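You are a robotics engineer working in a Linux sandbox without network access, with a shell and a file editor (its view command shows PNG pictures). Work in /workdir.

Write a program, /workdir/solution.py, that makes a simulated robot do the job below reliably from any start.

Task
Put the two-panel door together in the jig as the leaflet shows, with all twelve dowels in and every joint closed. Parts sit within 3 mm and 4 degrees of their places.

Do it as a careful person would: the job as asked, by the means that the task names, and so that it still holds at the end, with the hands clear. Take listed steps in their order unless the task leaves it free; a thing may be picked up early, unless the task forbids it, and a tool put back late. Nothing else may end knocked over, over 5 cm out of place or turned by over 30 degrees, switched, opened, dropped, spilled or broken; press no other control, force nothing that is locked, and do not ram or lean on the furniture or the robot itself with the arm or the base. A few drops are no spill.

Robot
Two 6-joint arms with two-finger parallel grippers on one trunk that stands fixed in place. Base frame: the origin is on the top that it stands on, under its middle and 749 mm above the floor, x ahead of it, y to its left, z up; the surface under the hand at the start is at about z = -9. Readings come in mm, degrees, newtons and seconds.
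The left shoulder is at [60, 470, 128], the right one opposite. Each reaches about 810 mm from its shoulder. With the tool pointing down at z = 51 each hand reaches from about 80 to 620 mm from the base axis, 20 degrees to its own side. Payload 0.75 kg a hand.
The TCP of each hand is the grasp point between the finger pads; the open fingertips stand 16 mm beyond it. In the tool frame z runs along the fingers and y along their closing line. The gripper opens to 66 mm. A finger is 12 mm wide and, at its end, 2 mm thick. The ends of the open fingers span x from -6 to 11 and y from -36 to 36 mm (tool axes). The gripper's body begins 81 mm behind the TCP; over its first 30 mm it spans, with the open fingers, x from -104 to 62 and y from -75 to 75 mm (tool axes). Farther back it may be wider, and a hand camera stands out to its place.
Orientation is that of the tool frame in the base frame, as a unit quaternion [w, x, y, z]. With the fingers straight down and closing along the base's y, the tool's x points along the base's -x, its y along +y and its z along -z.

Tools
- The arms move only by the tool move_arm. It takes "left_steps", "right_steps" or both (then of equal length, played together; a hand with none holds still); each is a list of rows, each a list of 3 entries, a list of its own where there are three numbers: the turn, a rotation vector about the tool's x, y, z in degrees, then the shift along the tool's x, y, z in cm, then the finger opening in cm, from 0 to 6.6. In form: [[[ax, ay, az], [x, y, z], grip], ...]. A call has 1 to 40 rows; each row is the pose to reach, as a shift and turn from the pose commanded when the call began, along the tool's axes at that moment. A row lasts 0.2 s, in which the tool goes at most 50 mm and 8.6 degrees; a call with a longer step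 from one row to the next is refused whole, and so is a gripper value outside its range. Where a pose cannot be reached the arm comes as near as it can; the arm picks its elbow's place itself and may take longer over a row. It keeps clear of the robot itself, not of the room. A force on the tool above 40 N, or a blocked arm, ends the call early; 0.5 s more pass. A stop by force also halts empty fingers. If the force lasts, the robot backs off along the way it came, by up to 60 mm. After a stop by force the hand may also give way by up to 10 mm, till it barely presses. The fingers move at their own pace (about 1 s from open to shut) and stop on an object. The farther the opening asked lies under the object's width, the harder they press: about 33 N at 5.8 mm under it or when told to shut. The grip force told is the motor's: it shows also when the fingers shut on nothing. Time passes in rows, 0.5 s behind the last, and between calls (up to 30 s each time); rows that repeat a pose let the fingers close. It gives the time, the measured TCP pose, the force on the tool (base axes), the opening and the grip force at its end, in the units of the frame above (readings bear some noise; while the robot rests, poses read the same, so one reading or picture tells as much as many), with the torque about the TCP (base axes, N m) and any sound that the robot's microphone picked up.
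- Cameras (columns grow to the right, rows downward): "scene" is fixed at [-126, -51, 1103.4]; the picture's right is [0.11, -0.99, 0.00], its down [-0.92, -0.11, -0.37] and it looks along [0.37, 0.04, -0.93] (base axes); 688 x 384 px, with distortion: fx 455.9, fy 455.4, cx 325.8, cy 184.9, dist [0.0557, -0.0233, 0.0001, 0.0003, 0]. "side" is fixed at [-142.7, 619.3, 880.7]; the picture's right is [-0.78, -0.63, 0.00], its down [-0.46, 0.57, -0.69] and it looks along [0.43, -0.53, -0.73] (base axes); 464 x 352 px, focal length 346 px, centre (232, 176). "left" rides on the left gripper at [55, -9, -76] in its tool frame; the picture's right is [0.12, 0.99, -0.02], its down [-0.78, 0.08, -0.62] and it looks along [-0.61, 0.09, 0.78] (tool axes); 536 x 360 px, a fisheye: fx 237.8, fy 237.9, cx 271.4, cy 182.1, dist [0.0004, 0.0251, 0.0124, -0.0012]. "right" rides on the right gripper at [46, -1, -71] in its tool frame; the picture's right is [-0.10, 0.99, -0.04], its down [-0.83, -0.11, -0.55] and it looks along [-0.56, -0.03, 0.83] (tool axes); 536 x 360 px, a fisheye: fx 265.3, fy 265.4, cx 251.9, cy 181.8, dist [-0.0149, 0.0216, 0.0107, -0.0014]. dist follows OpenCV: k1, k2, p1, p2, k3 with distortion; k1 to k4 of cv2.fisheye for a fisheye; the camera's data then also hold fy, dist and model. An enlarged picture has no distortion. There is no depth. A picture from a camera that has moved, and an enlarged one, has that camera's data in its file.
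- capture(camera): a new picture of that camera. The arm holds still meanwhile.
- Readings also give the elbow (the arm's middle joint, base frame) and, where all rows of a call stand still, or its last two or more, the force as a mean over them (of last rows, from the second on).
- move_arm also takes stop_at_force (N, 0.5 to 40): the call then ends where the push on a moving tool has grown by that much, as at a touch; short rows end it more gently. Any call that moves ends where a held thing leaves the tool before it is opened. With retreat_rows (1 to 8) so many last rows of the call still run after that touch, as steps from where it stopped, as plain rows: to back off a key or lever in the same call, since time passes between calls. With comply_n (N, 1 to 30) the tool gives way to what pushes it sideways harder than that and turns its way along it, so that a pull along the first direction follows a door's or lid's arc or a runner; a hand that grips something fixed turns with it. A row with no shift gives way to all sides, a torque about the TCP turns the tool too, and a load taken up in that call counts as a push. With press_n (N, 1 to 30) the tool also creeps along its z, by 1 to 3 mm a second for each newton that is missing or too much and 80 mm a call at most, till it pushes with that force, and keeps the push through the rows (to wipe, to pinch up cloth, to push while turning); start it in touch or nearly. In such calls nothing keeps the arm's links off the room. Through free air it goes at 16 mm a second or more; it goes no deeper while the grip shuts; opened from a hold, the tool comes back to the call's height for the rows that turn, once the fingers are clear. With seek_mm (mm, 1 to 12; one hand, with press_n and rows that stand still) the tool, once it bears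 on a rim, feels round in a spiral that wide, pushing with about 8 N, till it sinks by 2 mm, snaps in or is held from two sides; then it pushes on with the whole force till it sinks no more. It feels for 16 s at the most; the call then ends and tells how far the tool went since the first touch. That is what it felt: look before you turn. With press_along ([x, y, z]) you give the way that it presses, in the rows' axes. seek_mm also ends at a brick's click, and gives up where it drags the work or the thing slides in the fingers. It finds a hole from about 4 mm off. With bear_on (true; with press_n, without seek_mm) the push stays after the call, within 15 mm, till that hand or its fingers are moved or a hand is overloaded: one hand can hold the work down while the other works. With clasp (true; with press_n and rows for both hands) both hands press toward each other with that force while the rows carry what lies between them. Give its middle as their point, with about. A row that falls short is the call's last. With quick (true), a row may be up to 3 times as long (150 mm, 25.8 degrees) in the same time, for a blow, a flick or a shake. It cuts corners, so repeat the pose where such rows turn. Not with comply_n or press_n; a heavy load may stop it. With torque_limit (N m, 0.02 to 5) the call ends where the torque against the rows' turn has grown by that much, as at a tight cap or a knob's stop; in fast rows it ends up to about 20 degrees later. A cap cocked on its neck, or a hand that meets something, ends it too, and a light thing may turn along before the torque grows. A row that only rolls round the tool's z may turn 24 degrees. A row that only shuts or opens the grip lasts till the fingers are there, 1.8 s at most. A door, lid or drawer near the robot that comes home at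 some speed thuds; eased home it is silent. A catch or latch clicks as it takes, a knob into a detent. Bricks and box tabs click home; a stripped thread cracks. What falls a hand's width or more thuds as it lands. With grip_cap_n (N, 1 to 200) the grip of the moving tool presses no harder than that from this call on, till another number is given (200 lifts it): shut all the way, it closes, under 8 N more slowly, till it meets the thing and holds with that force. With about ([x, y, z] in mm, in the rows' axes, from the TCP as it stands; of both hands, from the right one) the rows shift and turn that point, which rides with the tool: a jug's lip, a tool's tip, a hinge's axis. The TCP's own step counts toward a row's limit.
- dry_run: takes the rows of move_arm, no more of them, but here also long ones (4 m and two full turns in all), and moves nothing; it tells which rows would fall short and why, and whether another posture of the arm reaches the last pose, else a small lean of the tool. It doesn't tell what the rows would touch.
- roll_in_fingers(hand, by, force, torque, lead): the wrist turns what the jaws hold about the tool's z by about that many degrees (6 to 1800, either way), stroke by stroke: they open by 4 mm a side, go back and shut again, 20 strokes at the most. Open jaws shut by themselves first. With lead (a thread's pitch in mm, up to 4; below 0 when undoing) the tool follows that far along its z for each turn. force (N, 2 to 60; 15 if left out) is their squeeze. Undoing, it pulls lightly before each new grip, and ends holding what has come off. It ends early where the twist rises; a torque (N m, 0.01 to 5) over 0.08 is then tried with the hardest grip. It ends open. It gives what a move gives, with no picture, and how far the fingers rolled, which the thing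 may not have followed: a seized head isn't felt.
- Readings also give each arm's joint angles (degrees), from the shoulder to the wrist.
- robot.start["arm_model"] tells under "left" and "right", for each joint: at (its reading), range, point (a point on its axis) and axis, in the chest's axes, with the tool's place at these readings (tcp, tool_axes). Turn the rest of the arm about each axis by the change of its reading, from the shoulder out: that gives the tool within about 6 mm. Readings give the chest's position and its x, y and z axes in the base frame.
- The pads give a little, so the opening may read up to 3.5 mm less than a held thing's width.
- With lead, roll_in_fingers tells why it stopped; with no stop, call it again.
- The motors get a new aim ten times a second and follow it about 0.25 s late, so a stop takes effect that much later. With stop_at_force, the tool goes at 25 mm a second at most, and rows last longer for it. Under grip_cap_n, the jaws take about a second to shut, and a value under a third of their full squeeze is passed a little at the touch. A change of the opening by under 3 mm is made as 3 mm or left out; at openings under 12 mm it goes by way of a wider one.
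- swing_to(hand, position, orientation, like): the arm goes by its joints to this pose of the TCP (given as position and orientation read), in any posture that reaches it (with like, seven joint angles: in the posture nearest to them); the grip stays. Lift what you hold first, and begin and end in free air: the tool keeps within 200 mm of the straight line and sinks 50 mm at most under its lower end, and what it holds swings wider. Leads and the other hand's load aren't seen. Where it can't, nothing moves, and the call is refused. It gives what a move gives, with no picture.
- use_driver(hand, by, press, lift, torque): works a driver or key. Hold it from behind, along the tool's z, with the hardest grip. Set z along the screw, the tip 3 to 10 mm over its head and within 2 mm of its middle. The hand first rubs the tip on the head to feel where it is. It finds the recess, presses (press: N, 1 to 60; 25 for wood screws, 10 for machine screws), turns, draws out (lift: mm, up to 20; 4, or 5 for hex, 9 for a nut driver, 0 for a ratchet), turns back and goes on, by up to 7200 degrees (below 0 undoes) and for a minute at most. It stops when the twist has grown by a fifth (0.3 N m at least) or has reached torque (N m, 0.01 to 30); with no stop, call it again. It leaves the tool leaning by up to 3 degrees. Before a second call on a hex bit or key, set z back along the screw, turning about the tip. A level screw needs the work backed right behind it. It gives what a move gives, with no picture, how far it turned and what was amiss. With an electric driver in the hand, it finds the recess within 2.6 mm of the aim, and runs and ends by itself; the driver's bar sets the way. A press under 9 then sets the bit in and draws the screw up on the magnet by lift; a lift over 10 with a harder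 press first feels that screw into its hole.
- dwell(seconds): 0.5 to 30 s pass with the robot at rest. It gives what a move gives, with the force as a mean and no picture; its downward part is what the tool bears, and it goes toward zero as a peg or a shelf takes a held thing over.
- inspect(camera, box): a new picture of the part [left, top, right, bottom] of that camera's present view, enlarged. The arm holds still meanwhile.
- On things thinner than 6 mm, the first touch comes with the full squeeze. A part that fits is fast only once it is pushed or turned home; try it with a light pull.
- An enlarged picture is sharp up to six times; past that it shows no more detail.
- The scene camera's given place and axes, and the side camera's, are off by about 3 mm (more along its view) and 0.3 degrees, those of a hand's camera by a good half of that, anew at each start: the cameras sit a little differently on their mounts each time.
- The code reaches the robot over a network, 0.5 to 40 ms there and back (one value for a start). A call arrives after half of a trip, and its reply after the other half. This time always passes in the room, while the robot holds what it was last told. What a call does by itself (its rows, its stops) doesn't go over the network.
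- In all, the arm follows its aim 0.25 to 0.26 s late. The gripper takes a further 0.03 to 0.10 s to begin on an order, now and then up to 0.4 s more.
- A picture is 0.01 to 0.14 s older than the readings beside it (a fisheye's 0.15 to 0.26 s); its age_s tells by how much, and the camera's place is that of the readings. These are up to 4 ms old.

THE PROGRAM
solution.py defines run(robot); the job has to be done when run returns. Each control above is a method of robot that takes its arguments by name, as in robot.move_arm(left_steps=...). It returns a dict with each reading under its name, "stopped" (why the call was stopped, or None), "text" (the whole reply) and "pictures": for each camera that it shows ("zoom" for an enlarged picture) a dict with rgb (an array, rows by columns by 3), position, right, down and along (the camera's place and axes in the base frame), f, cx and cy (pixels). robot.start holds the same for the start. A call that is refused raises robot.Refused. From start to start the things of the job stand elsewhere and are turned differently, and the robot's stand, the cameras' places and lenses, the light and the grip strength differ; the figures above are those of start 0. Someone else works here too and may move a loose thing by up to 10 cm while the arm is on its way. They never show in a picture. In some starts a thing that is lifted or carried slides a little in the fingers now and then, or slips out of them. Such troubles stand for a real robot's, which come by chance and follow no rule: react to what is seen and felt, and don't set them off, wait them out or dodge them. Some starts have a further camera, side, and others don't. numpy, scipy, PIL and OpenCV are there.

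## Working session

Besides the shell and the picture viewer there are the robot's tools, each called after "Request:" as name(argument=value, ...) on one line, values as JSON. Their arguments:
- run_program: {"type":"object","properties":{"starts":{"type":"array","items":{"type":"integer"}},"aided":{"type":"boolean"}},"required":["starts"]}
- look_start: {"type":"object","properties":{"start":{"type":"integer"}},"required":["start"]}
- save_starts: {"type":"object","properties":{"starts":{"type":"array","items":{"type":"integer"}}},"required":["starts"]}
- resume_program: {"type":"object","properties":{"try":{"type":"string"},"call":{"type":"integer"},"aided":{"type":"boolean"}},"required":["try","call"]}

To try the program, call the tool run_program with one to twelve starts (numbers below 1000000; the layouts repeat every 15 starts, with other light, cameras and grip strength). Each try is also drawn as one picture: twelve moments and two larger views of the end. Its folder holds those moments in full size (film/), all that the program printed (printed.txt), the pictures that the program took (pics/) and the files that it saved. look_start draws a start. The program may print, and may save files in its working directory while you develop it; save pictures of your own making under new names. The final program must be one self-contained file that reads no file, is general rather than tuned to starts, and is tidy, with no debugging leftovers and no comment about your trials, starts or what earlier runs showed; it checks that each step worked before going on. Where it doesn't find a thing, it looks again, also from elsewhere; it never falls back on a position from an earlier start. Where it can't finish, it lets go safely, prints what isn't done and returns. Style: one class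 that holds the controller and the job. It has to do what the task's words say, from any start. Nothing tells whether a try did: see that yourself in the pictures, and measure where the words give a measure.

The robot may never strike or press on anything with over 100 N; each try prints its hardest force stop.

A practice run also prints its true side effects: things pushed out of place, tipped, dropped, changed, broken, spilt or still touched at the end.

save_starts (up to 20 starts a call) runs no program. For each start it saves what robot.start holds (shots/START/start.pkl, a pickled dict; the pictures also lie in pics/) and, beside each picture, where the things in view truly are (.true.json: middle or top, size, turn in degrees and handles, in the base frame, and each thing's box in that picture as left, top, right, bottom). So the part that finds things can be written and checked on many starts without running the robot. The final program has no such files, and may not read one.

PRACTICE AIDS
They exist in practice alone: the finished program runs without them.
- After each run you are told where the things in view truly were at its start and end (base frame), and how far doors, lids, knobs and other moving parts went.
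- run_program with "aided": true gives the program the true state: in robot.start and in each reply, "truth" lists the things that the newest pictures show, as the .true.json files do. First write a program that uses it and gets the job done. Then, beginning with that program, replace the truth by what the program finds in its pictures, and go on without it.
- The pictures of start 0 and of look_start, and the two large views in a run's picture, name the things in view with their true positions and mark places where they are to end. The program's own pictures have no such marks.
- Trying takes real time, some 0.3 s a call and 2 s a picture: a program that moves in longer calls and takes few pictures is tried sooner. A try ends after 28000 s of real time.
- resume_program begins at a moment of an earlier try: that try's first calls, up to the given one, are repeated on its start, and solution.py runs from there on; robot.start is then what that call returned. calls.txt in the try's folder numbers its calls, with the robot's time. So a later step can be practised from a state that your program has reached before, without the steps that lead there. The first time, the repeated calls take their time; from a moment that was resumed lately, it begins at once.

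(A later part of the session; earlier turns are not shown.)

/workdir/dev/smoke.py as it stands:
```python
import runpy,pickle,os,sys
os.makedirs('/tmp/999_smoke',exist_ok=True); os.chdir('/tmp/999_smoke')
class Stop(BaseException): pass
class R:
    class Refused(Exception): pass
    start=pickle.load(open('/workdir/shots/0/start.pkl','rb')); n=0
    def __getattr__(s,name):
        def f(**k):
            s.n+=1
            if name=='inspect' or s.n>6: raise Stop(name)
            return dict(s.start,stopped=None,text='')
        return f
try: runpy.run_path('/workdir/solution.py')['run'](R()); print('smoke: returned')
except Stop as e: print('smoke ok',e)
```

```bash
cd /workdir && cat dev/build.sh dev/r.sh dev/l.sh && ls dev src && cat src/z*.py | head -150
```

```text
#!/bin/bash
cd /workdir; cat src/[a-y]*.py dev/tail_common.py dev/tail_$1.py > solution.py; shift; for l in "$@"; do echo "$l" >> solution.py; done; python3 -m py_compile solution.py
python3 dev/smoke.py
#!/bin/bash
# r.sh RUN_startK : recovery lines of the log
grep -E 'DROP|pale|seek|FOUND|SETBACK|^==|^ck|#[0-9]+ (take|hand_over)' /workdir/runs/$1/log.txt | grep -v 'slipped out' | sed -E 's/ \[[-0-9. ]+\] d \[[-0-9. ]+\]//; s/ck[0-9]+ ?//g; s/A\[[^]]*\]!? ?//g; s/-?[0-9]+\/-?[0-9]+\[[^]]*\] ?//g; s/\[.(advance|regroup).*//; s/ t=[0-9]+//; s/None //; s/feet.*//' | tr '\n' ' ' | sed 's/== /\n== /g; s/  */ /g'; echo
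#!/bin/bash
# l.sh RUN_startK [WIDTH] : log without stirs
sed -E 's/A\[[^]]*\]!? ?//g; s/\[0\.[0-9 .]+\] d/d/; s/-?[0-9]+\/-?[0-9]+\[[^]]*\] ?/~/g; s/ck[0-9]+ ?//g' /workdir/runs/$1/log.txt | cut -c1-${2:-200}
dev:
ba.py
build.sh
cams.py
cases.py
dow.py
ed.py
expA.py
fake.py
fake2.py
geo.py
kin.py
l.sh
lib.py
m.py
ortho.py
p1.py
pale.py
plot.py
r.sh
raw.py
replay.py
s.sh
servo.py
servo2.py
smoke.py
snap.sh
stocks.py
survey.py
t1.py
t2.py
t3.py
t4.py
t4b.py
t5.py
t6.py
t7.py
t8.py
t8b.py
t8c.py
t9.py
tail_common.py
tail_job.py
tail_servo.py
tail_stock.py
tr.py

src:
a_geom.py
b_shapes.py
c_vision.py
d_survey.py
e_arm.py
e_grasps.py
f_job.py
g_plan.py
h_work.py
i_build.pycat: 'src/z*.py': No such file or directory
```

```bash
cd /workdir && cat src/f_job.py
```

```text
# ---------------------------------------------------------------- the job

# Joint angles of the right arm in degrees; the left arm takes their mirror image.
PARKED = (8, -40, 90, 0, 100, 0)
STOCKTAKING = [(84, 0, 121, -40, 54, 120), (56, 42, 49, 6, 106, 144), (50, -16, 114, 41, 51, 69),
               (56, 47, 42, 22, 80, 46), (85, -6, 125, -67, 44, -61), (80, 21, 86, -41, 87, -78),
               (48, 35, 68, 38, 63, -124)]
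HOVER = 14.0
ASIDE = 105.0
LIKELY = 0.15
SCOOP_GAP = 40.0


class DoorBuilder:
    """Drives both arms, keeps track of the parts and builds the door. A step that fails raises RuntimeError."""

    def __init__(self, robot):
        self.robot, self.troubles = robot, (RuntimeError, ValueError, cv2.error, robot.Refused)
        self.rng = np.random.default_rng(1)
        self.arms = [make_arm(name, robot.start) for name in ("left", "right")]
        self.left, self.right = self.arms
        self.scale, self.shapes = 1.0, kit_shapes(1.0)
        self.table, self.parts, self.room, self.waists, self.steps = -5.0, [], [], [], []
        self.overhead = self.scene = self.jig = self.tray = self.leaflet = self.upright = self.door = None
        self.setbacks = 0
        self.read(robot.start)
        self.lose_aims()

    # ------------------------------------------------------------ what is where

    def other(self, arm):
        return self.right if arm is self.left else self.left

    def add(self, kind, frame):
        self.parts.append(Rec(kind=kind, T=np.array(frame), holder=None, seat=None, passes=0, doubts=0,
                              missing=False, strayed=False))
        return self.parts[-1]

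    def loose(self, *kinds):
        return [part for part in self.parts if part.kind in kinds and not part.seat]

    def chain_of(self, part, tools=None):
        """A part's pose is given in the hand that holds it, in the door once it is placed, else in the base frame."""
        if part.holder:
            return [tools[part.holder.name] if tools else part.holder.tool, part]
        return [self.door, part.seat.sway, part] if part.seat else [part]

    def where(self, part):
        return chained(self.chain_of(part))

    def mislay(self, part):
        """Counts a part as missing from where it was last known."""
        part.T = self.where(part)
        if part.holder:
            part.holder.held = None
        if part.seat:
            part.seat.part, part.seat.done = None, False
        part.holder, part.seat, part.doubts, part.missing = None, None, 0, True

    def vouch(self, part, fits):
        """Raises if the pictures don't bear a part's pose out; the second time running, it counts as missing."""
        part.doubts = 0 if fits else part.doubts + 1
        if part.doubts > 1:
            self.mislay(part)
        if not fits:
            raise RuntimeError(f"a {part.kind} is not where it was")

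    def furnish(self, yaw, extras):
        """Lists what the arms must keep off: the table, the walls, their own feet and the camera's pole."""
        wall = pose(rz(yaw), self.right.shoulder) @ shift(0, -102 - 100 * abs(np.sin(yaw)) - 200, 0)
        self.room = [(plain_shape((900, 900, 50)), shift(300, 0, self.table - 50)),
                     (plain_shape((30, 30, 900)), shift()), (plain_shape((50, 50, 40)), shift()),
                     (plain_shape((130, 130, 100)), shift(0, 0, 820)),
                     (plain_shape((900, 200, 900)), wall), (plain_shape((900, 200, 900)), shift(300, 900, 0)),
                     (plain_shape((200, 900, 900)), shift(890, 0, 0))] + extras
        self.room += [(plain_shape((150, 102, 14)), shift(12, arm.shoulder[1], 6)) for arm in self.arms]
        self.waists = [(plain_shape((72, 72, 80)), shift(*arm.shoulder[:2], 70)) for arm in self.arms]

    def obstacles(self, arm, skip=(), extra=(), alone=False, wary=False):
        """The boxes that an arm must keep off.

        With alone, the other arm and its load are left out. With wary, it keeps twice as far from door and robot.
        """
        sturdy, frail = list(self.room), self.waists + list(extra)
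        for part in self.parts:
            if part.holder is not arm and not (alone and part.holder) and not any(part is other for other in skip):
                (frail if part.seat or part.missing else sturdy).append((self.shapes[part.kind], self.where(part)))
        if not alone:
            frail += arm_bodies(self.other(arm), self.other(arm).q, self.other(arm).gap)
        return boxed(sturdy, frail) if wary else boxed(sturdy + frail)

    def load_points(self, part, in_hand):
        return apply(in_hand, skin(self.shapes[part.kind].solids[0], 18))

    def load_of(self, arm):
        return self.load_points(arm.held, arm.held.T) if arm.held else None

    # ------------------------------------------------------------ moving

    def read(self, reply):
        for arm in self.arms:
            arm.read = read_joints(arm, reply)
            arm.gap = reply[arm.name + "_finger_gap"]
            arm.force = np.array(reply.get(arm.name + "_mean force", reply[arm.name + "_ft_force"]))
        self.apply_offsets()

    def apply_offsets(self):
        for arm in self.arms:
            arm.q = arm.read + arm.offsets
            tool = links(arm, arm.q).tool
            if arm.tool is None or np.abs(twist_between(arm.tool.T, tool) / spread(0.12, 0.07)).max() > 1:
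                arm.tool = node(tool)

    def lose_aims(self):
        """Guesses the aims of arms that merely hold their places, as both do at the start and after any stop."""
        for arm in self.arms:
            arm.aim, arm.wear = arm.read - sag(links(arm, arm.read)), np.inf

    def anchor(self, arm, aim):
        """Gives the arm an aim close by in base coordinates. Rows build on the last aim, so its errors add up."""
        tool = links(arm.nominal, aim).tool
        like = np.insert(aim * arm.signs / DEG, 2, 0).tolist()
        try:
            self.read(self.robot.swing_to(hand=arm.name, position=tool[:3, 3].tolist(), like=like,
                                          orientation=np.roll(Rotation.from_matrix(tool[:3, :3]).as_quat(), 1).tolist()))
        except self.robot.Refused:
            return
        arm.aim, arm.wear = aim, 0

    def aims(self, arm, path, forces=0.0):
        """What to ask of the soft joints so that they follow a path against weight and friction and exert forces."""
        out, before = [], arm.q
        point, weight = (arm.held.T[:3, 3], WEIGHTS[arm.held.kind]) if arm.held else (FINGERTIP, 0.0)
        for q, after, force in zip(path, list(path[1:]) + [path[-1]], np.zeros((len(path), 3)) + forces):
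            chain = links(arm, q)
            droop = sag(chain) - (force + weight * EZ) @ jacobian(chain, apply(chain.tool, point))[:3] / STIFFNESS
            arm.heading = np.clip(arm.heading + (q - before) / (0.06 * DEG), -1, 1)
            out.append(q - arm.offsets - droop + arm.bias + arm.heading * DEAD_BAND + EXTRA_LAG * (after - q) / 0.2)
            before = q
        return out

    def play(self, arm, aims, **options):
        """Sends joint aims as rows. Gives the reason if the robot stopped them early."""
        rows = [arm.aim]
        for aim in aims:
            step = twist_between(links(arm, rows[-1]).tool, links(arm, aim).tool) / spread(42, 7.8)
            rows += list(np.linspace(rows[-1], aim, int(np.linalg.norm(step.reshape(2, 3), axis=1).max()) + 2)[1:])
        for first in range(1, len(rows), 40):
            batch = rows[first:first + 40]
            twists = [twist_between(links(arm, arm.aim).tool, links(arm, aim).tool) for aim in batch]
            steps = [[(twist[3:] / DEG).tolist(), (twist[:3] / 10).tolist(), arm.grip / 10] for twist in twists]
            reply = self.robot.move_arm(**{arm.name + "_steps": steps}, **options)
            self.read(reply)
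            arm.aim, arm.wear = batch[-1], arm.wear + 1
            stopped = reply["stopped"] or ("out of reach" if "out of reach" in reply["text"] else None)
            if stopped:
                self.lose_aims()
            self.check_grips()
            if stopped:
                return stopped
        return None

    @staticmethod
    def is_gripping(arm, grasp):
        return max(grasp.width - 4, 1.5) < arm.gap < grasp.width + 3

    def check_grips(self):
        for arm in self.arms:
            if arm.held and not self.is_gripping(arm, arm.grasp):
                part = arm.held
                self.mislay(part)
                raise RuntimeError(f"the {part.kind} has slipped out of the {arm.name} hand")

    def follow(self, arm, path, step):
        rows = paced(arm, path, step)
        stopped = self.play(arm, self.aims(arm, rows + rows[-1:]))
        if stopped:
            raise RuntimeError(f"the {arm.name} arm was stopped: {stopped}")

    @staticmethod
    def learn(arm, goal):
        """Averages how far an arm strays from its goals hereabouts; it must stand in free air."""
        arm.bias = arm.bias + max(1 / (arm.samples + 1.5), 0.25) * np.clip(goal - arm.q, -DEG, DEG)
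        arm.samples += 1

    def go(self, arm, goal, margins):
        """Takes an arm to these joint angles round all that is known, slowly where room is short. Tells if it could."""
        boxes, load = self.obstacles(arm, wary=True), self.load_of(arm)

        def rooms(q):
            return clearances(arm, q, arm.gap, boxes, load)

        for wanted in margins:
            path = find_path(arm.q, goal, rooms, self.rng, wanted)
            if path:
                arm.bias, arm.samples = np.zeros(6), 0
                self.follow(arm, path, lambda q: np.clip(0.9 * rooms(q).min(), 10, 26 if arm.held else 36))
                if arm.wear > 40 and rooms(arm.q).min() > 15:
                    self.anchor(arm, arm.aim)
                self.learn(arm, goal)
                return True
        return False

    def make_way(self, arm, q, margin):
        """Parks the other arm if it is idle and within the margin of where this one is going."""
        partner = self.other(arm)
        boxes = boxed(arm_bodies(partner, partner.q, partner.gap))
        if not partner.held and clearance(arm, q, arm.gap, boxes, self.load_of(arm)) < margin:
            self.park(partner)

    def travel(self, arm, goal):
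        """Takes an arm to these joint angles; the other arm gives way if it must."""
        if reach_of(arm.q, goal) < 4:
            return
        arm.base = arm.footing
        self.apply_offsets()
        self.make_way(arm, goal, 30)
        if self.go(arm, goal, (20,)):
            return
        self.make_way(arm, goal, np.inf)
        if not self.go(arm, goal, (20, 13)):
            self.park(arm)
            if not self.go(arm, goal, (20, 13, 8)):
                raise RuntimeError(f"the {arm.name} arm has no free way")

    @staticmethod
    def mirrored(arm, degrees):
        return np.array(degrees) * DEG * arm.signs

    def rest_for(self, arm):
        """The parked posture, swung outward or rolled if it then hides less of the table from the fixed camera."""
        table, options = np.array(list(itertools.product(range(150, 481, 30), range(-480, 511, 30), [10]))), []
        for swing, roll in itertools.product(range(0, 49, 12), (0, 90, -90)):
            q = self.mirrored(arm, np.add(PARKED, (-swing, 0, 0, 0, 0, roll)))
            bodies = [(shape, [node(frame)]) for shape, frame in arm_bodies(arm, q, WIDE_OPEN)]
            if swing == roll == 0 or clearance(arm, q, WIDE_OPEN, boxed(self.room)) > 25:
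                options.append((blocked(self.overhead["position"], table, bodies).sum() + (swing + abs(roll)) / 30, q))
        return min(options, key=lambda option: option[0])[1]

    def park(self, arm):
        goal = self.rest_for(arm)
        if reach_of(arm.q, goal) > 30 and not self.go(arm, goal, (20, 13, 8)):
            raise RuntimeError(f"the {arm.name} arm has no free way back")

    # ------------------------------------------------------------ looking

    def zoom(self, lens, pixels, least):
        middle = (pixels.min(axis=0) + pixels.max(axis=0)) / 2
        half = np.maximum(pixels.max(axis=0) - middle, least / 2)
        middle = np.clip(middle, 10, lens["size"] - 10)
        box = np.r_[np.maximum(middle - half, 0), np.minimum(middle + half, lens["size"])]
        return self.robot.inspect(camera=lens["name"], box=[int(edge) for edge in box])["pictures"]["zoom"]

    def staged(self, view):
        view.things = [(self.shapes[part.kind], self.chain_of(part, view.tools)) for part in self.parts if not part.missing]
        return view

    def view_of(self, picture, chain, owner=None):
        screens = []
        for arm in self.arms:
            hand = hand_of(arm, arm.gap)
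            screens.append((hand.fingers if arm is owner else hand, [arm.tool]))
            screens += [(shape, [node(frame)]) for shape, frame in arm_bodies(arm, arm.q, arm.gap)[:2]]
        view = make_view(picture, chain, [], screens)
        view.arm, view.tools = owner, {arm.name: arm.tool for arm in self.arms}
        return self.staged(view)

    def overview(self, points):
        """An enlarged picture of these points from the scene camera."""
        local = apply(inv(self.scene.T), points)
        pixels = local[:, :2] / local[:, 2:] * self.overhead["f"] + [self.overhead["cx"], self.overhead["cy"]]
        return self.view_of(self.zoom(self.overhead, pixels, 64), [self.scene])

    def look(self, arm, points, least=150):
        """An enlarged picture of these points from a hand's camera."""
        local = apply(inv(arm.tool.T @ arm.camera), points)
        angles = np.arctan2(np.linalg.norm(local[:, :2], axis=1), local[:, 2])[:, None]
        pixels = unit(local[:, :2]) * angles * arm.lens["f"] + [arm.lens["cx"], arm.lens["cy"]]
        picture = self.zoom(arm.lens, pixels, least)
        lens = inv(links(arm.nominal, arm.read).tool) @ camera_pose(picture)
        mount = twisted(inv(arm.tool.T) @ links(arm, arm.q).tool, arm.mount)
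        view = self.view_of(picture, [arm.tool, node(mount @ lens)], arm)
        view.read, view.lens = arm.read, lens
        return view

    def look_ahead(self, arm):
        ahead = [(x, y, 100) for x in (-5, -110) for y in (-95, 95)]
        return self.look(arm, apply(arm.tool.T, arm.camera[:3, 3] + ahead))

    def viewpoint(self, arm, points, ways, ranges, extra=()):
        """The best joint angles from which a free hand sees the points, or None.

        ways lists (direction toward the camera, cost); the hand keeps off the extra bodies.
        """
        middle, options = points.mean(axis=0), []
        for (way, cost), (rank, distance) in itertools.product(ways, enumerate(ranges)):
            level = unit(np.cross(way, EZ))
            for roll in np.arange(8) * np.pi / 4:
                axes = np.c_[np.cross(level, -way), level, -way] @ rz(roll) @ ry(13 * DEG)
                q = joints_for(arm, pose(axes, middle + way * distance - axes @ arm.camera[:3, 3]))
                if q is not None:
                    options.append((cost + 0.4 * rank + strain(q) + reach_of(arm.q, q) / 1500 + self.rng.uniform(0, 0.1), q))
        partner = arm_bodies(self.other(arm), self.other(arm).q, self.other(arm).gap)
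        boxes = self.obstacles(arm, extra=extra, wary=True)
        bodies = [(self.shapes[part.kind], self.where(part)) for part in self.parts if not part.missing]
        bodies = [(shape, [node(frame)]) for shape, frame in bodies + partner]
        best = (np.inf, None)
        for cost, q in sorted(options, key=lambda option: option[0]):
            if cost > best[0]:
                break
            if clearance(arm, q, arm.gap, boxes) > 16:
                cost += 3 * blocked(apply(links(arm, q).tool, arm.camera[:3, 3]), points, bodies).mean()
                best = min(best, (cost, q), key=lambda option: option[0])
        return best[1]

    def visit(self, arm, points, bearing, rise, ranges, extra=(), least=150):
        """Looks at points with a free hand from about this bearing and height angle (degrees)."""
        ways = [(rz((bearing + a) * DEG) @ ry(-np.clip(rise + b, -5, 85) * DEG) @ EX, (a / 40) ** 2 + (b / 25) ** 2)
                for a in range(-45, 46, 15) for b in (-12, 0, 12, 24)]
        q = self.viewpoint(arm, points, ways, ranges, extra)
        if q is None:
            return []
        self.travel(arm, q)
        return [self.look(arm, points, least)]

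    def corners(self, parts, grow=0.0):
        points = np.concatenate([apply(self.where(part), self.shapes[part.kind].solids[0].corners) for part in parts])
        return points + unit(points - points.mean(axis=0)) * grow

    # ------------------------------------------------------------ taking stock

    def area(self, x_from, x_to, y_from, y_to, height=0.0):
        return np.array(list(itertools.product((x_from, x_to), (y_from, y_to), (self.table, self.table + height))))

    def resize(self, scale, views):
        self.scale, self.shapes = scale, kit_shapes(scale)
        for view in views:
            self.staged(view)

    def find_kit(self):
        """Finds jig, parts and leaflet in pictures of the scene camera."""
        wide = self.overview(self.area(110, 640, -500, 560))
        searches = [("jig", 6, (425, 66), (220, 400, -110, 110), np.arange(76, 105, 1.5), 1, 0),
                    ("stock", 15, (180, 64), (130, 400, -480, -220), np.arange(75, 106, 3), 1, 0),
                    ("plank", 14, (384, 40), (80, 520, -170, 170), np.arange(60, 121, 1.5), 2, 1),
                    ("slat", 19, (173, 40), (180, 450, 150, 560), np.arange(-36, 37, 3), 3, 1)]
        self.parts = []
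        for kind, height, size, region, yaws, count, pale in searches:
            slabs = find_slabs(wide, self.table + height, size, region, yaws * DEG, count, pale)
            if len(slabs) < count:
                raise RuntimeError("not all of the kit can be seen")
            for _, x, y, yaw in slabs:
                lying = rz(yaw + (kind == "slat") * np.pi / 2) @ rx(np.pi / 2)
                self.add(kind, pose(lying, (x, y, self.table + height - 5.5)) if pale else pose(rz(yaw), (x, y, self.table)))
        self.jig, self.tray = self.parts[:2]
        views = [self.overview(self.corners(self.loose(*kinds), 20)) for kinds in (("jig", "plank"), ("slat",))]
        views.append(self.overview(self.area(self.tray.T[0, 3] - 50, 540, *self.tray.T[1, 3] + [-120, 120], 190)))
        trials, guesses = [], [part.T for part in self.parts]
        for scale in np.arange(0.9, 1.07, 0.01):
            self.resize(scale, views)
            for part, guess in zip(self.parts, guesses):
                part.T = guess
                search(views, part, twist_grid(resting_spread(guess, 8, 0, 0, 2), 2.0, 1 * DEG), 2)
            result = fit(views, [(part, resting_spread(part.T, 3, 0, 0, 1)) for part in self.parts], (3, 2))
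            trials.append((support(result.traces)[0], scale, [part.T for part in self.parts]))
        _, scale, frames = max(trials, key=lambda trial: trial[0])
        for part, frame in zip(self.parts, frames):
            part.T = frame
        self.resize(scale, views)
        self.find_panels(views[2])
        leaflet = find_leaflet(wide, self.table)
        if leaflet is None:
            raise RuntimeError("the leaflet cannot be seen")
        foot, yaw, width = leaflet
        self.leaflet = (plain_shape((100, max(width, 450) / 2 + 15, 170)), pose(rz(yaw) @ ry(18 * DEG), foot) @ shift(85, 0, 150))
        self.furnish(np.arctan2(-self.jig.T[0, 0], self.jig.T[1, 0]), [self.leaflet])
        return views

    def find_panels(self, view):
        axes = self.jig.T[:3, :3]
        guess = pose(axes, (self.tray.T[0, 3] + 165, self.tray.T[1, 3], self.table + 100 * self.scale))
        rack = self.add("rack", guess @ shift(z=-100 * self.scale))
        best = (-1.0, None, None)
        for spacing, lean in itertools.product(range(56, 73, 4), (-2 * DEG, 2 * DEG)):
            pair = [node(pose(rx(lean), (0, side * spacing / 2, 100 * self.scale))) for side in (-1, 1)]
            view.things = [(self.shapes["panel"], [rack, link]) for link in pair]
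            rack.T = guess @ shift(z=-100 * self.scale)
            search([view], rack, twist_grid(spread([60, 75, 0], 0), 3.0, 1), 3)
            search([view], rack, twist_grid(spread([8, 8, 0], 0), 1.0, 1), 2)
            result = fit([view], [(link, spread([2, 3, 1], [2, 0.2, 0.5])) for link in pair], (4, 3, 2))
            best = max(best, (support(result.traces)[0], rack.T, pair), key=lambda trial: trial[0])
        rack.T = best[1]
        for link in best[2]:
            self.add("panel", rack.T @ link.T)
        self.staged(view)

    def take_stock(self, camera):
        """Finds the kit with a fixed camera, then looks at it with both hands to learn how far their readings are off."""
        self.overhead = lens_of(self.robot.start, camera)
        self.scene, self.parts = node(camera_pose(self.overhead)), []
        self.furnish(0.0, [(plain_shape((150, 170, 100)), shift(430, -370, 95))])
        for arm in self.arms:
            forget_errors(arm)
        self.apply_offsets()
        for arm in self.arms:
            raised = joints_for(arm, shift(z=40) @ arm.tool.T, 0.3)
            self.anchor(arm, arm.q if raised is None else raised)
        for arm in self.arms:
            self.park(arm)
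        overviews = self.find_kit()
        views = []
        for arm in self.arms:
            for degrees in STOCKTAKING:
                q = self.mirrored(arm, degrees + self.setbacks * self.rng.uniform(-4, 4, 6))
                if clearance(arm, q, arm.gap, self.obstacles(arm)) > 20:
                    self.travel(arm, q)
                    views.append(self.look_ahead(arm))
            self.park(arm)
        for view in views:
            link = node(np.eye(4))
            view.chain.append(link)
            search([view], link, twist_grid(spread(0, [10, 10, 8]), 1, np.array([0.85, 0.85, 2]) * DEG), 4)
            search([view], link, twist_grid(spread(10, [3, 3, 1.5]), [10, 10, 5], np.array([0.75, 0.75, 1.5]) * DEG), 2.5)
            view.support = support(fit([view], [(link, spread(20, 5))], (5, 3, 2)).traces)[0]
            view.chain[0].T = chained(view.chain) @ inv(view.chain[1].T)
            view.chain.pop()
        self.calibrate(views, overviews, (6, 4, 3), [view for view in views if view.support > 0.55])
        self.calibrate(views, overviews, (6, 4, 3, 2))
        slats = self.corners(self.loose("slat"), 10)
        views += self.visit(self.left, slats, 100, 45, (230, 280))
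        views += self.visit(self.left, slats, -100, 45, (230, 280))
        views += self.visit(self.right, self.corners([self.tray], 20), 120, 55, (220, 270))
        views += self.visit(self.right, self.corners(self.loose("panel"), 15), 120, 40, (300, 350))
        for reaches in ((8, 5, 3, 2), (3, 2)):
            self.calibrate(views, overviews, reaches)
        self.note("stock", views, overviews)
        for part in self.parts:
            if agreement(views + overviews, part) < 0.6:
                raise RuntimeError(f"the {part.kind} is not seen clearly")
        self.table = self.jig.T[2, 3]
        self.furnish(np.arctan2(-self.jig.T[0, 0], self.jig.T[1, 0]), [self.leaflet])
        self.sort_out(views + overviews)
        self.upright = self.jig.T @ shift(z=JIG_FLOOR * self.scale)
        self.door = node(self.upright)
        self.steps = self.seats()

    def grooves(self, views, part):
        found = [groove_evidence(views, part, self.shapes[part.kind], side) for side in (-1, 1)]
        return [np.clip(mark - 0.2, -0.2, 0.2) * min(weight / 60, 1) for mark, weight in found]

    def face_groove(self, views, part):
        back, front = self.grooves(views, part)
        part.T = part.T @ pose(ry(np.pi * (back > front)))

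    def sort_out(self, views):
        """Tells by their grooves which way round stiles and rails lie and which rail is the twin; lists the dowels."""
        twin = max(self.loose("slat"), key=lambda part: min(self.grooves(views, part)))
        for part in self.loose("plank", "slat"):
            self.face_groove(views, part)
            part.kind = "stile" if part.kind == "plank" else "twin" if part is twin else "rail"
        self.tray.kind = "tray"
        for seat in dowel_seats(self.scale):
            self.add("dowel", self.tray.T @ shift(*seat))
        for part in self.parts:
            part.home = part.T

    def calibrate(self, views, overviews, reaches, trusted=None):
        """Fits joint offsets, camera mounts, the kit's size and all its places to the pictures at once."""
        sizes = np.r_[np.array([0.7, 0.7, 0.7, 2.5, 2.5, 2.5]) * DEG, spread(1.7, 0.17), spread(1.7, 0.35)]
        chains = [links(view.arm, view.read + view.arm.offsets) for view in views]
        free = [(view.chain[0], spread(0.25, 0.06), chain.tool) for view, chain in zip(views, chains)]
        free.append((self.scene, spread([4, 4, 8], 0.35), camera_pose(self.overhead)))
        for part in self.parts:
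            if part.kind in ("jig", "stock", "rack"):
                free.append((part, resting_spread(part.T, 12, 8, 0.01, 2), levelled(part.T)))
            else:
                free.append((part, resting_spread(part.T, 12, 8, 2, 2)))
        shared = np.zeros((len(free), 6, 37))
        for rows, view, chain in zip(shared, views, chains):
            rates = np.kron(np.eye(2), chain.tool[:3, :3].T) @ jacobian(chain, chain.tool[:3, 3])
            first = 18 * (view.arm is self.right)
            rows[:, first:first + 18] = np.c_[rates, np.eye(6), carried(inv(chain.tool) @ view.arm.base)] * sizes
        for rows, view in zip(shared, views + overviews[:1]):
            rows[:3, 36] = -0.015 * view.chain[0].T[:3, :3].T @ chained(view.chain)[:3, 3]
        result = fit((trusted or views) + overviews, free, reaches, shared=shared.reshape(-1, 37))
        for arm, errors in zip(self.arms, result.sources[:36].reshape(2, 18) * sizes):
            arm.offsets, arm.mount = arm.offsets + errors[:6], arm.mount + errors[6:12]
            arm.base = arm.footing = twisted(arm.base, errors[12:])
        growth = 1 + 0.015 * result.sources[36]
        for link in self.parts + [self.scene]:
            link.T = pose(link.T[:3, :3], link.T[:3, 3] * growth)
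        for view in views:
            view.chain[0].T = links(view.arm, view.read + view.arm.offsets).tool
            view.chain[1].T = twisted(np.eye(4), view.arm.mount) @ view.lens
        self.resize(self.scale * growth, views + overviews)
        self.apply_offsets()
```

```bash
cd /workdir && cat dev/tail_common.py dev/tail_job.py; ls runs | tail -30 | tr '\n' ' '; dev/r.sh 065_start167 | tail -8 | cut -c1-1500
```

```text
# ---- development harness
import pickle, time, os, traceback, sys
np.set_printoptions(precision=2,suppress=True,linewidth=200)
def draw(view,k=1,traces=None):
    if traces is None:
        traces=traces_of([view],[],8)
        for t in traces: find_edges(t,3); match_edges(t,1.5)
    im=cv2.resize(view.image.clip(0,255).astype(np.uint8),None,fx=k,fy=k,interpolation=cv2.INTER_CUBIC)[...,::-1].copy()
    for t in traces:
        if t.view is view:
            for p,g,w in zip(t.pixels,t.gap,t.weight):
                cv2.circle(im,tuple((((p+.5)*k-.5)*16).round().astype(int)),16,(0,255,0) if abs(g)<1.3 and w>.05 else (0,0,255),-1,cv2.LINE_AA,4)
    return im
def eul(T): return np.r_[T[:3,3],Rotation.from_matrix(T[:3,:3]).as_euler('ZYX',degrees=True)]
def tw(t): return t/spread(1,1)
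class Proxy:
    def __init__(s,robot,n=0,keep=False): s.r=robot; s.n=n; s.start=robot.start; s.Refused=robot.Refused; s.log=[] if keep else None; s.t=0; s.tr=[]; s.truth=robot.start.get('truth')
    def __getattr__(s,name):
        f=getattr(s.r,name)
        def call(**kw):
            r=f(**kw); s.n+=1; s.t=r.get('t',s.t); s.truth=r.get('truth',s.truth); s.last=r
            for th in r.get('truth') or []:
                k=th['name']; c=np.array(th.get('centre',[0,0,0]),float); s.tr.append((s.n,k,c,th.get('yaw'),th.get('tilt')))
            if s.log is not None: s.log.append((name,kw,r))
            extra=[l for l in r['text'].split('\n') if any(w in l.lower() for w in('sound','heard','click','thud','short','stopp','microph'))]
            if extra: print('   #%d'%s.n,' | '.join(extra)[:260])
            return r
        return call
class Replay:
    Refused=ValueError
    def __init__(s,fn): d=pickle.load(open(fn,'rb')); s.start=d['start']; s.log=d['log']; s.i=0
    def __getattr__(s,name):
        def call(**kw):
            n,k,r=s.log[s.i]; s.i+=1; assert n==name,(n,name); return r
        return call
RESUME=None; SEED=0; UNTIL=99; FIX=AFTER=lambda b:0; READY=lambda b:b.get_ready(); SKIP=(); PATIENCE=99; DROPS=lambda rng:{}
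def one(x): return ' '.join(str(x).replace('[','[ ').replace(']',' ]').split()).replace('[ ','[').replace(' ]',']').replace('-0. ','0 ').replace('. ',' ')
LOG=open('log.txt','w')
def log(*a,**k): print(*a,**k,file=LOG,flush=True)
RAW=open('raw.pkl','wb')
def boxdraw(im,view,frame,half):
    c=project(view,apply(frame,block(-half,half).corners))[0]
    for i,j in itertools.combinations(range(8),2):
        if bin(i^j).count('1')==1: cv2.line(im,tuple(c[i].astype(int)),tuple(c[j].astype(int)),(0,0,255),1)
    return im
class Dev(DoorBuilder):
    def play(s,arm,aims,**o):
        a0,r0=arm.aim,arm.read; out=DoorBuilder.play(s,arm,aims,**o)
        pickle.dump(dict(n=s.robot.n,arm=arm.name,by=[sys._getframe(i).f_code.co_name for i in (1,2)],a0=a0,r0=r0,aims=np.array(aims),r=arm.read,off=arm.offsets,f=arm.force,held=arm.held and (arm.held.kind,arm.held.T),gap=arm.gap,stop=out,wear=arm.wear),RAW); RAW.flush(); return out
    def follow(s,arm,path,step):
        if arm.held and s.drops.get(s.now) and sys._getframe(1).f_code.co_name=='go':
            s.drops[s.now]-=1; rows=paced(arm,path,step); k=int(s.drng.integers(1,len(rows)+1))
            s.play(arm,s.aims(arm,rows[:k])); log('\nDROP #%d'%s.robot.n,arm.held.kind,one(s.where(arm.held)[:3,3].round()))
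            for g in (arm.gap+14,0): s.read(s.robot.move_arm(**{arm.name+'_steps':[[[0,0,0],[0,0,0],g/10]]*4}))
            s.check_grips(); s.drops[s.now]+=0; raise RuntimeError('drop failed')
        DoorBuilder.follow(s,arm,path,step)
    def state(s): return {k:v for k,v in s.__dict__.items() if k not in('robot','shapes','troubles')}
    def save(s):
        pickle.dump(s.state(),open('ck_%d.pkl'%s.robot.n,'wb')); log('ck%d'%s.robot.n,end=' ')
    def advance(s,seat): DoorBuilder.advance(s,seat); s.save()
    def regroup(s,seat): s.save(); DoorBuilder.regroup(s,seat); s.save()
    def anchor(s,arm,aim):
        r0=arm.read; DoorBuilder.anchor(s,arm,aim); log('A%s%s'%(one(offset_between(links(arm,r0).tool,links(arm,arm.read).tool)[:3].round()),'!'*bool(arm.wear)),end=' ')
        pickle.dump(dict(n=s.robot.n,arm=arm.name,by=['anchor',''],r=arm.read,f=arm.force,gap=arm.gap,held=None),RAW)
    def palest(s,views,part,*a):
        out=DoorBuilder.palest(s,views,part,*a)
        pickle.dump((s.state(),[changed(v,image=np.float16(v.image),nearness=None,pale=None,things=[]) for v in views],part,out),open('pale_%d.pkl'%s.robot.n,'wb'))
        cv2.imwrite('%04d_pale.jpg'%s.robot.n,np.hstack([cv2.resize(boxdraw(draw(v,traces=[]),v,out[1],HALVES[part.kind]*s.scale+2),(536,536)) for v in views]))
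        log('\n#%d'%s.robot.n,'pale',len(views),views[0].arm and views[0].arm.name,'%.2f'%out[0],one(eul(out[1]).round()),end=' '); return out
    def restock(s,views,part):
        if part.kind in('stile','rail','twin'): log('grooves',one(np.array(s.grooves(views,part))),end=' ')
        DoorBuilder.restock(s,views,part); log('\nFOUND',part.kind,one(eul(s.where(part)).round()),part.seat and part.seat.number,end=' ')
    def note(s,tag,*a):
        if tag=='setback': log('\nSETBACK #%d'%s.robot.n,sys.exc_info()[1],[f.name for f in traceback.extract_tb(sys.exc_info()[2])][2:])
        n=s.robot.n
        if tag=='move':
            if s.now!=a[0].number: log('\n== %d %s t=%.0f'%(a[0].number,a[0].kind,s.robot.t),end=' ')
            s.now=a[0].number; assert s.setbacks<=PATIENCE
        if tag=='stir': log('%.0f/%.0f%s'%(a[2],a[0].force[2],one(a[1].round(1))),end=' ')
        elif tag=='feet':
            if sys._getframe(2).f_code.co_name!='restock': log('feet',one(a[0].round(1)),end=' ')
        elif tag=='stock':
            vs=a[0]+a[1]; log('scale %.3f'%s.scale,s.overhead['name'],'views',one(np.array([agreement([v]) for v in vs])),'parts',one(np.array([agreement(vs,p) for p in s.parts])))
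            cv2.imwrite('stock%d.jpg'%n,np.hstack([cv2.resize(draw(s.staged(v)),(536,536)) for v in vs]))
        elif tag=='scoop': a[0] and log('\n#%d scoop'%n,a[0].arm.name,'%.1f'%a[0].cost,one(a[0].tools[0][:3,3].round()),a[0].flat,len(a[0].pins),end=' ')
        elif tag=='snap':
            p=s.around(a[0].tool.T[:3,3],[150,150,0]); cv2.imwrite('%04d_snap.jpg'%n,np.hstack([cv2.resize(draw(v,traces=[]),(536,536)) for v in (s.overview(p),s.look_ahead(a[0]))]))
        elif tag=='drag': log('\n#%d drag'%n,one(a[0].round()),one(a[1].round()),end=' ')
        elif tag=='mate': log('m%d'%(a[0]*100),end=' ')
        elif tag=='roll':
            log('\n#%d roll'%n,*['%s%d'%(p.kind[0],agreement([v],p,8)*100) for v,p in zip(*a)],end=' ')
            cv2.imwrite('%04d_roll.jpg'%n,np.hstack([cv2.resize(draw(v),(536,536)) for v in a[0]]))
        elif tag=='lean': log('lean%d'%a[1].number,*[int(t[0]*100) for t in a[2]],one(tw(twist_between(np.eye(4),a[1].sway.T))[3:].round(1)),end=' ')
        elif tag=='standing': log('stands',one(a[0].round(1)),end=' ')
        elif tag=='settled':
            views,part,start,trials=a; f=sys._getframe(2)
            while f.f_code.co_name.startswith('settle'): f=f.f_back
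            tag=f.f_code.co_name
            cv2.imwrite('%04d_%s.jpg'%(n,tag),np.hstack([cv2.resize(draw(v),(536,536)) for v in views]))
            log('\n#%d'%n,tag,'%.2f'%agreement(views,part),one(np.array([t[0] for t in trials])),'d',one(tw(twist_between(start,part.T)).round(1)),end=' ')
def run(robot):
    t0=time.time()
    if RESUME:
        b=Dev.__new__(Dev); b.setbacks=0; b.__dict__.update(pickle.load(open('/workdir/runs/%s/ck_%d.pkl'%RESUME,'rb'))); b.robot=Proxy(robot,RESUME[1]); b.shapes=kit_shapes(b.scale); b.troubles=(RuntimeError,ValueError,cv2.error,robot.Refused); b.overhead.setdefault('name','scene'); b.upright=b.jig.T@shift(z=8*b.scale); b.left.lens['name']='left'; b.right.lens['name']='right'
        for p in b.parts: p.__dict__.update({**dict(doubts=0,missing=False,strayed=False,home=p.T),**vars(p)})
        for i,t in enumerate(b.steps): t.number=i; t.moves=0
    else: b=Dev(Proxy(robot))
    b.now=-1; b.drng=np.random.default_rng(int(b.left.lens['f']*1000)+(SEED or int(os.path.basename(os.getcwd())[:3]))); b.drops=DROPS(b.drng)
    try:
        if not RESUME:
            READY(b); b.save()
        FIX(b)
        for t in b.steps: t.done=bool(t.done and t.part) or t.number>=UNTIL or t.number in SKIP
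        b.assemble()
        AFTER(b)
        b.stand_clear()
    except Exception:
        print(traceback.format_exc()[-100:]); log(traceback.format_exc()); b.save()
        for c in ('scene','left','right'): cv2.imwrite('fail_%s.jpg'%c,b.robot.capture(camera=c)['pictures'][c]['rgb'][...,::-1])
    pickle.dump(b.robot.tr,open('truth.pkl','wb'))
    print('done %d real %.0f cpu %.0f'%(sum(bool(s.done and s.part) for s in b.steps),time.time()-t0,time.process_time()))
054_start163 054_start164 054_start165 054_start166 055_start163 056_start163 057_start163 058_start163 059_start163 060_start163 061_start163 062_start163 063_start163 064_start163 065_start167 065_start168 065_start169 065_start170 065_start171 065_start172 065_start173 065_start174 065_start175 068_start175 068_start202 068_start211 068_start220 068_start229 068_start230 068_start235 == 1 dowel 
== 2 dowel DROP #156 dowel [255 -286 85.] #177 pale 1 0.81 [251 -238 1 156 53 59.] #184 pale 3 0.60 [253 -240 -6 170 70 83.] #184 seek 0.83 #193 pale 6 0.58 [252 -240 -5 175 54 88.] #193 seek 0.89 FOUND dowel [253 -239 -6 -92 -90 -0.] #208 hand_over 0.98 
== 3 dowel 
== 4 dowel 
== 5 dowel 
== 6 dowel 
== 7 twin 
== 8 rail DROP #641 rail [339 331 85.] lean7 71 99 99 [0.4 -0.1 0.2] #659 pale 1 0.82 [496 374 85 -26 -37 132.] #665 pale 3 0.00 [461 378 40 14 34 119.] #665 seek 0.22 #668 pale 1 -0.00 [98 519 -2 179 -4 91.] #669 pale 1 0.08 [354 -43 7 -76 -1 -82.] #670 pale 1 0.10 [352 336 29 109 -33 109.] #671 pale 1 0.14 [420 -410 10 174 19 84.] #673 pale 1 right -0.00 [446 24 -3 -8 1 91.] #675 pale 1 -0.00 [-86 -363 4 115 9 86.] #676 pale 1 0.14 [422 -411 4 -6 -20 89.] #679 pale 1 right 0.05 [407 -414 2 117 -21 90.] #681 pale 1 0.14 [422 -403 4 174 20 92.] SETBACK #681 the rail cannot be found #694 pale 1 0.83 [495 385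 89 161 34 56.] #699 pale 3 0.00 [461 351 41 -171 -24 61.] #699 seek 0.14 #703 pale 1 -0.00 [-73 114 -1 150 -7 89.] #704 pale 1 0.09 [333 -48 0 103 -8 89.] #705 pale 1 0.10 [337 336 11 116 13 98.] #706 pale 1 0.14 [420 -410 9 174 19 84.] #709 pale 1 right -0.00 [297 -37 15 165 -83 117.] #712 pale 1 -0.00 [155 -491 -5 155 0 90.] #713 pale 1 0.13 [435 -408 10 162 58 89.] #715 pale 1 right 0.01 [359 -367 3 151 -10 87.] #717 pale 1 0.13 [434 -407 13 166 57 94.] #719 pale 1 right -0.00 [487 -580 2 -176 13 88.] SETBACK #719 the rail cannot be found #734 pale 1 0.83 [495 385 88 161 33 54.] #740 pale 3 -0.00 [477 409 64 89 47 -2.] #740 seek 0.20 #743 pale 1 -0.00 [99 481 -3 58 -7 90.] #744 pale 1 0.09 [333 -48 -1 103 -8 89.] #745 pale 1 0.10 [358 341 10 118 -14 97.] #746 pale 1 0.14 [423 -409 3 174 20 91.] #748 pale 1 right -0.00 [319 -29 11 -173 -64 92.] #750 pale 1 -0.00 [-87 -15
```

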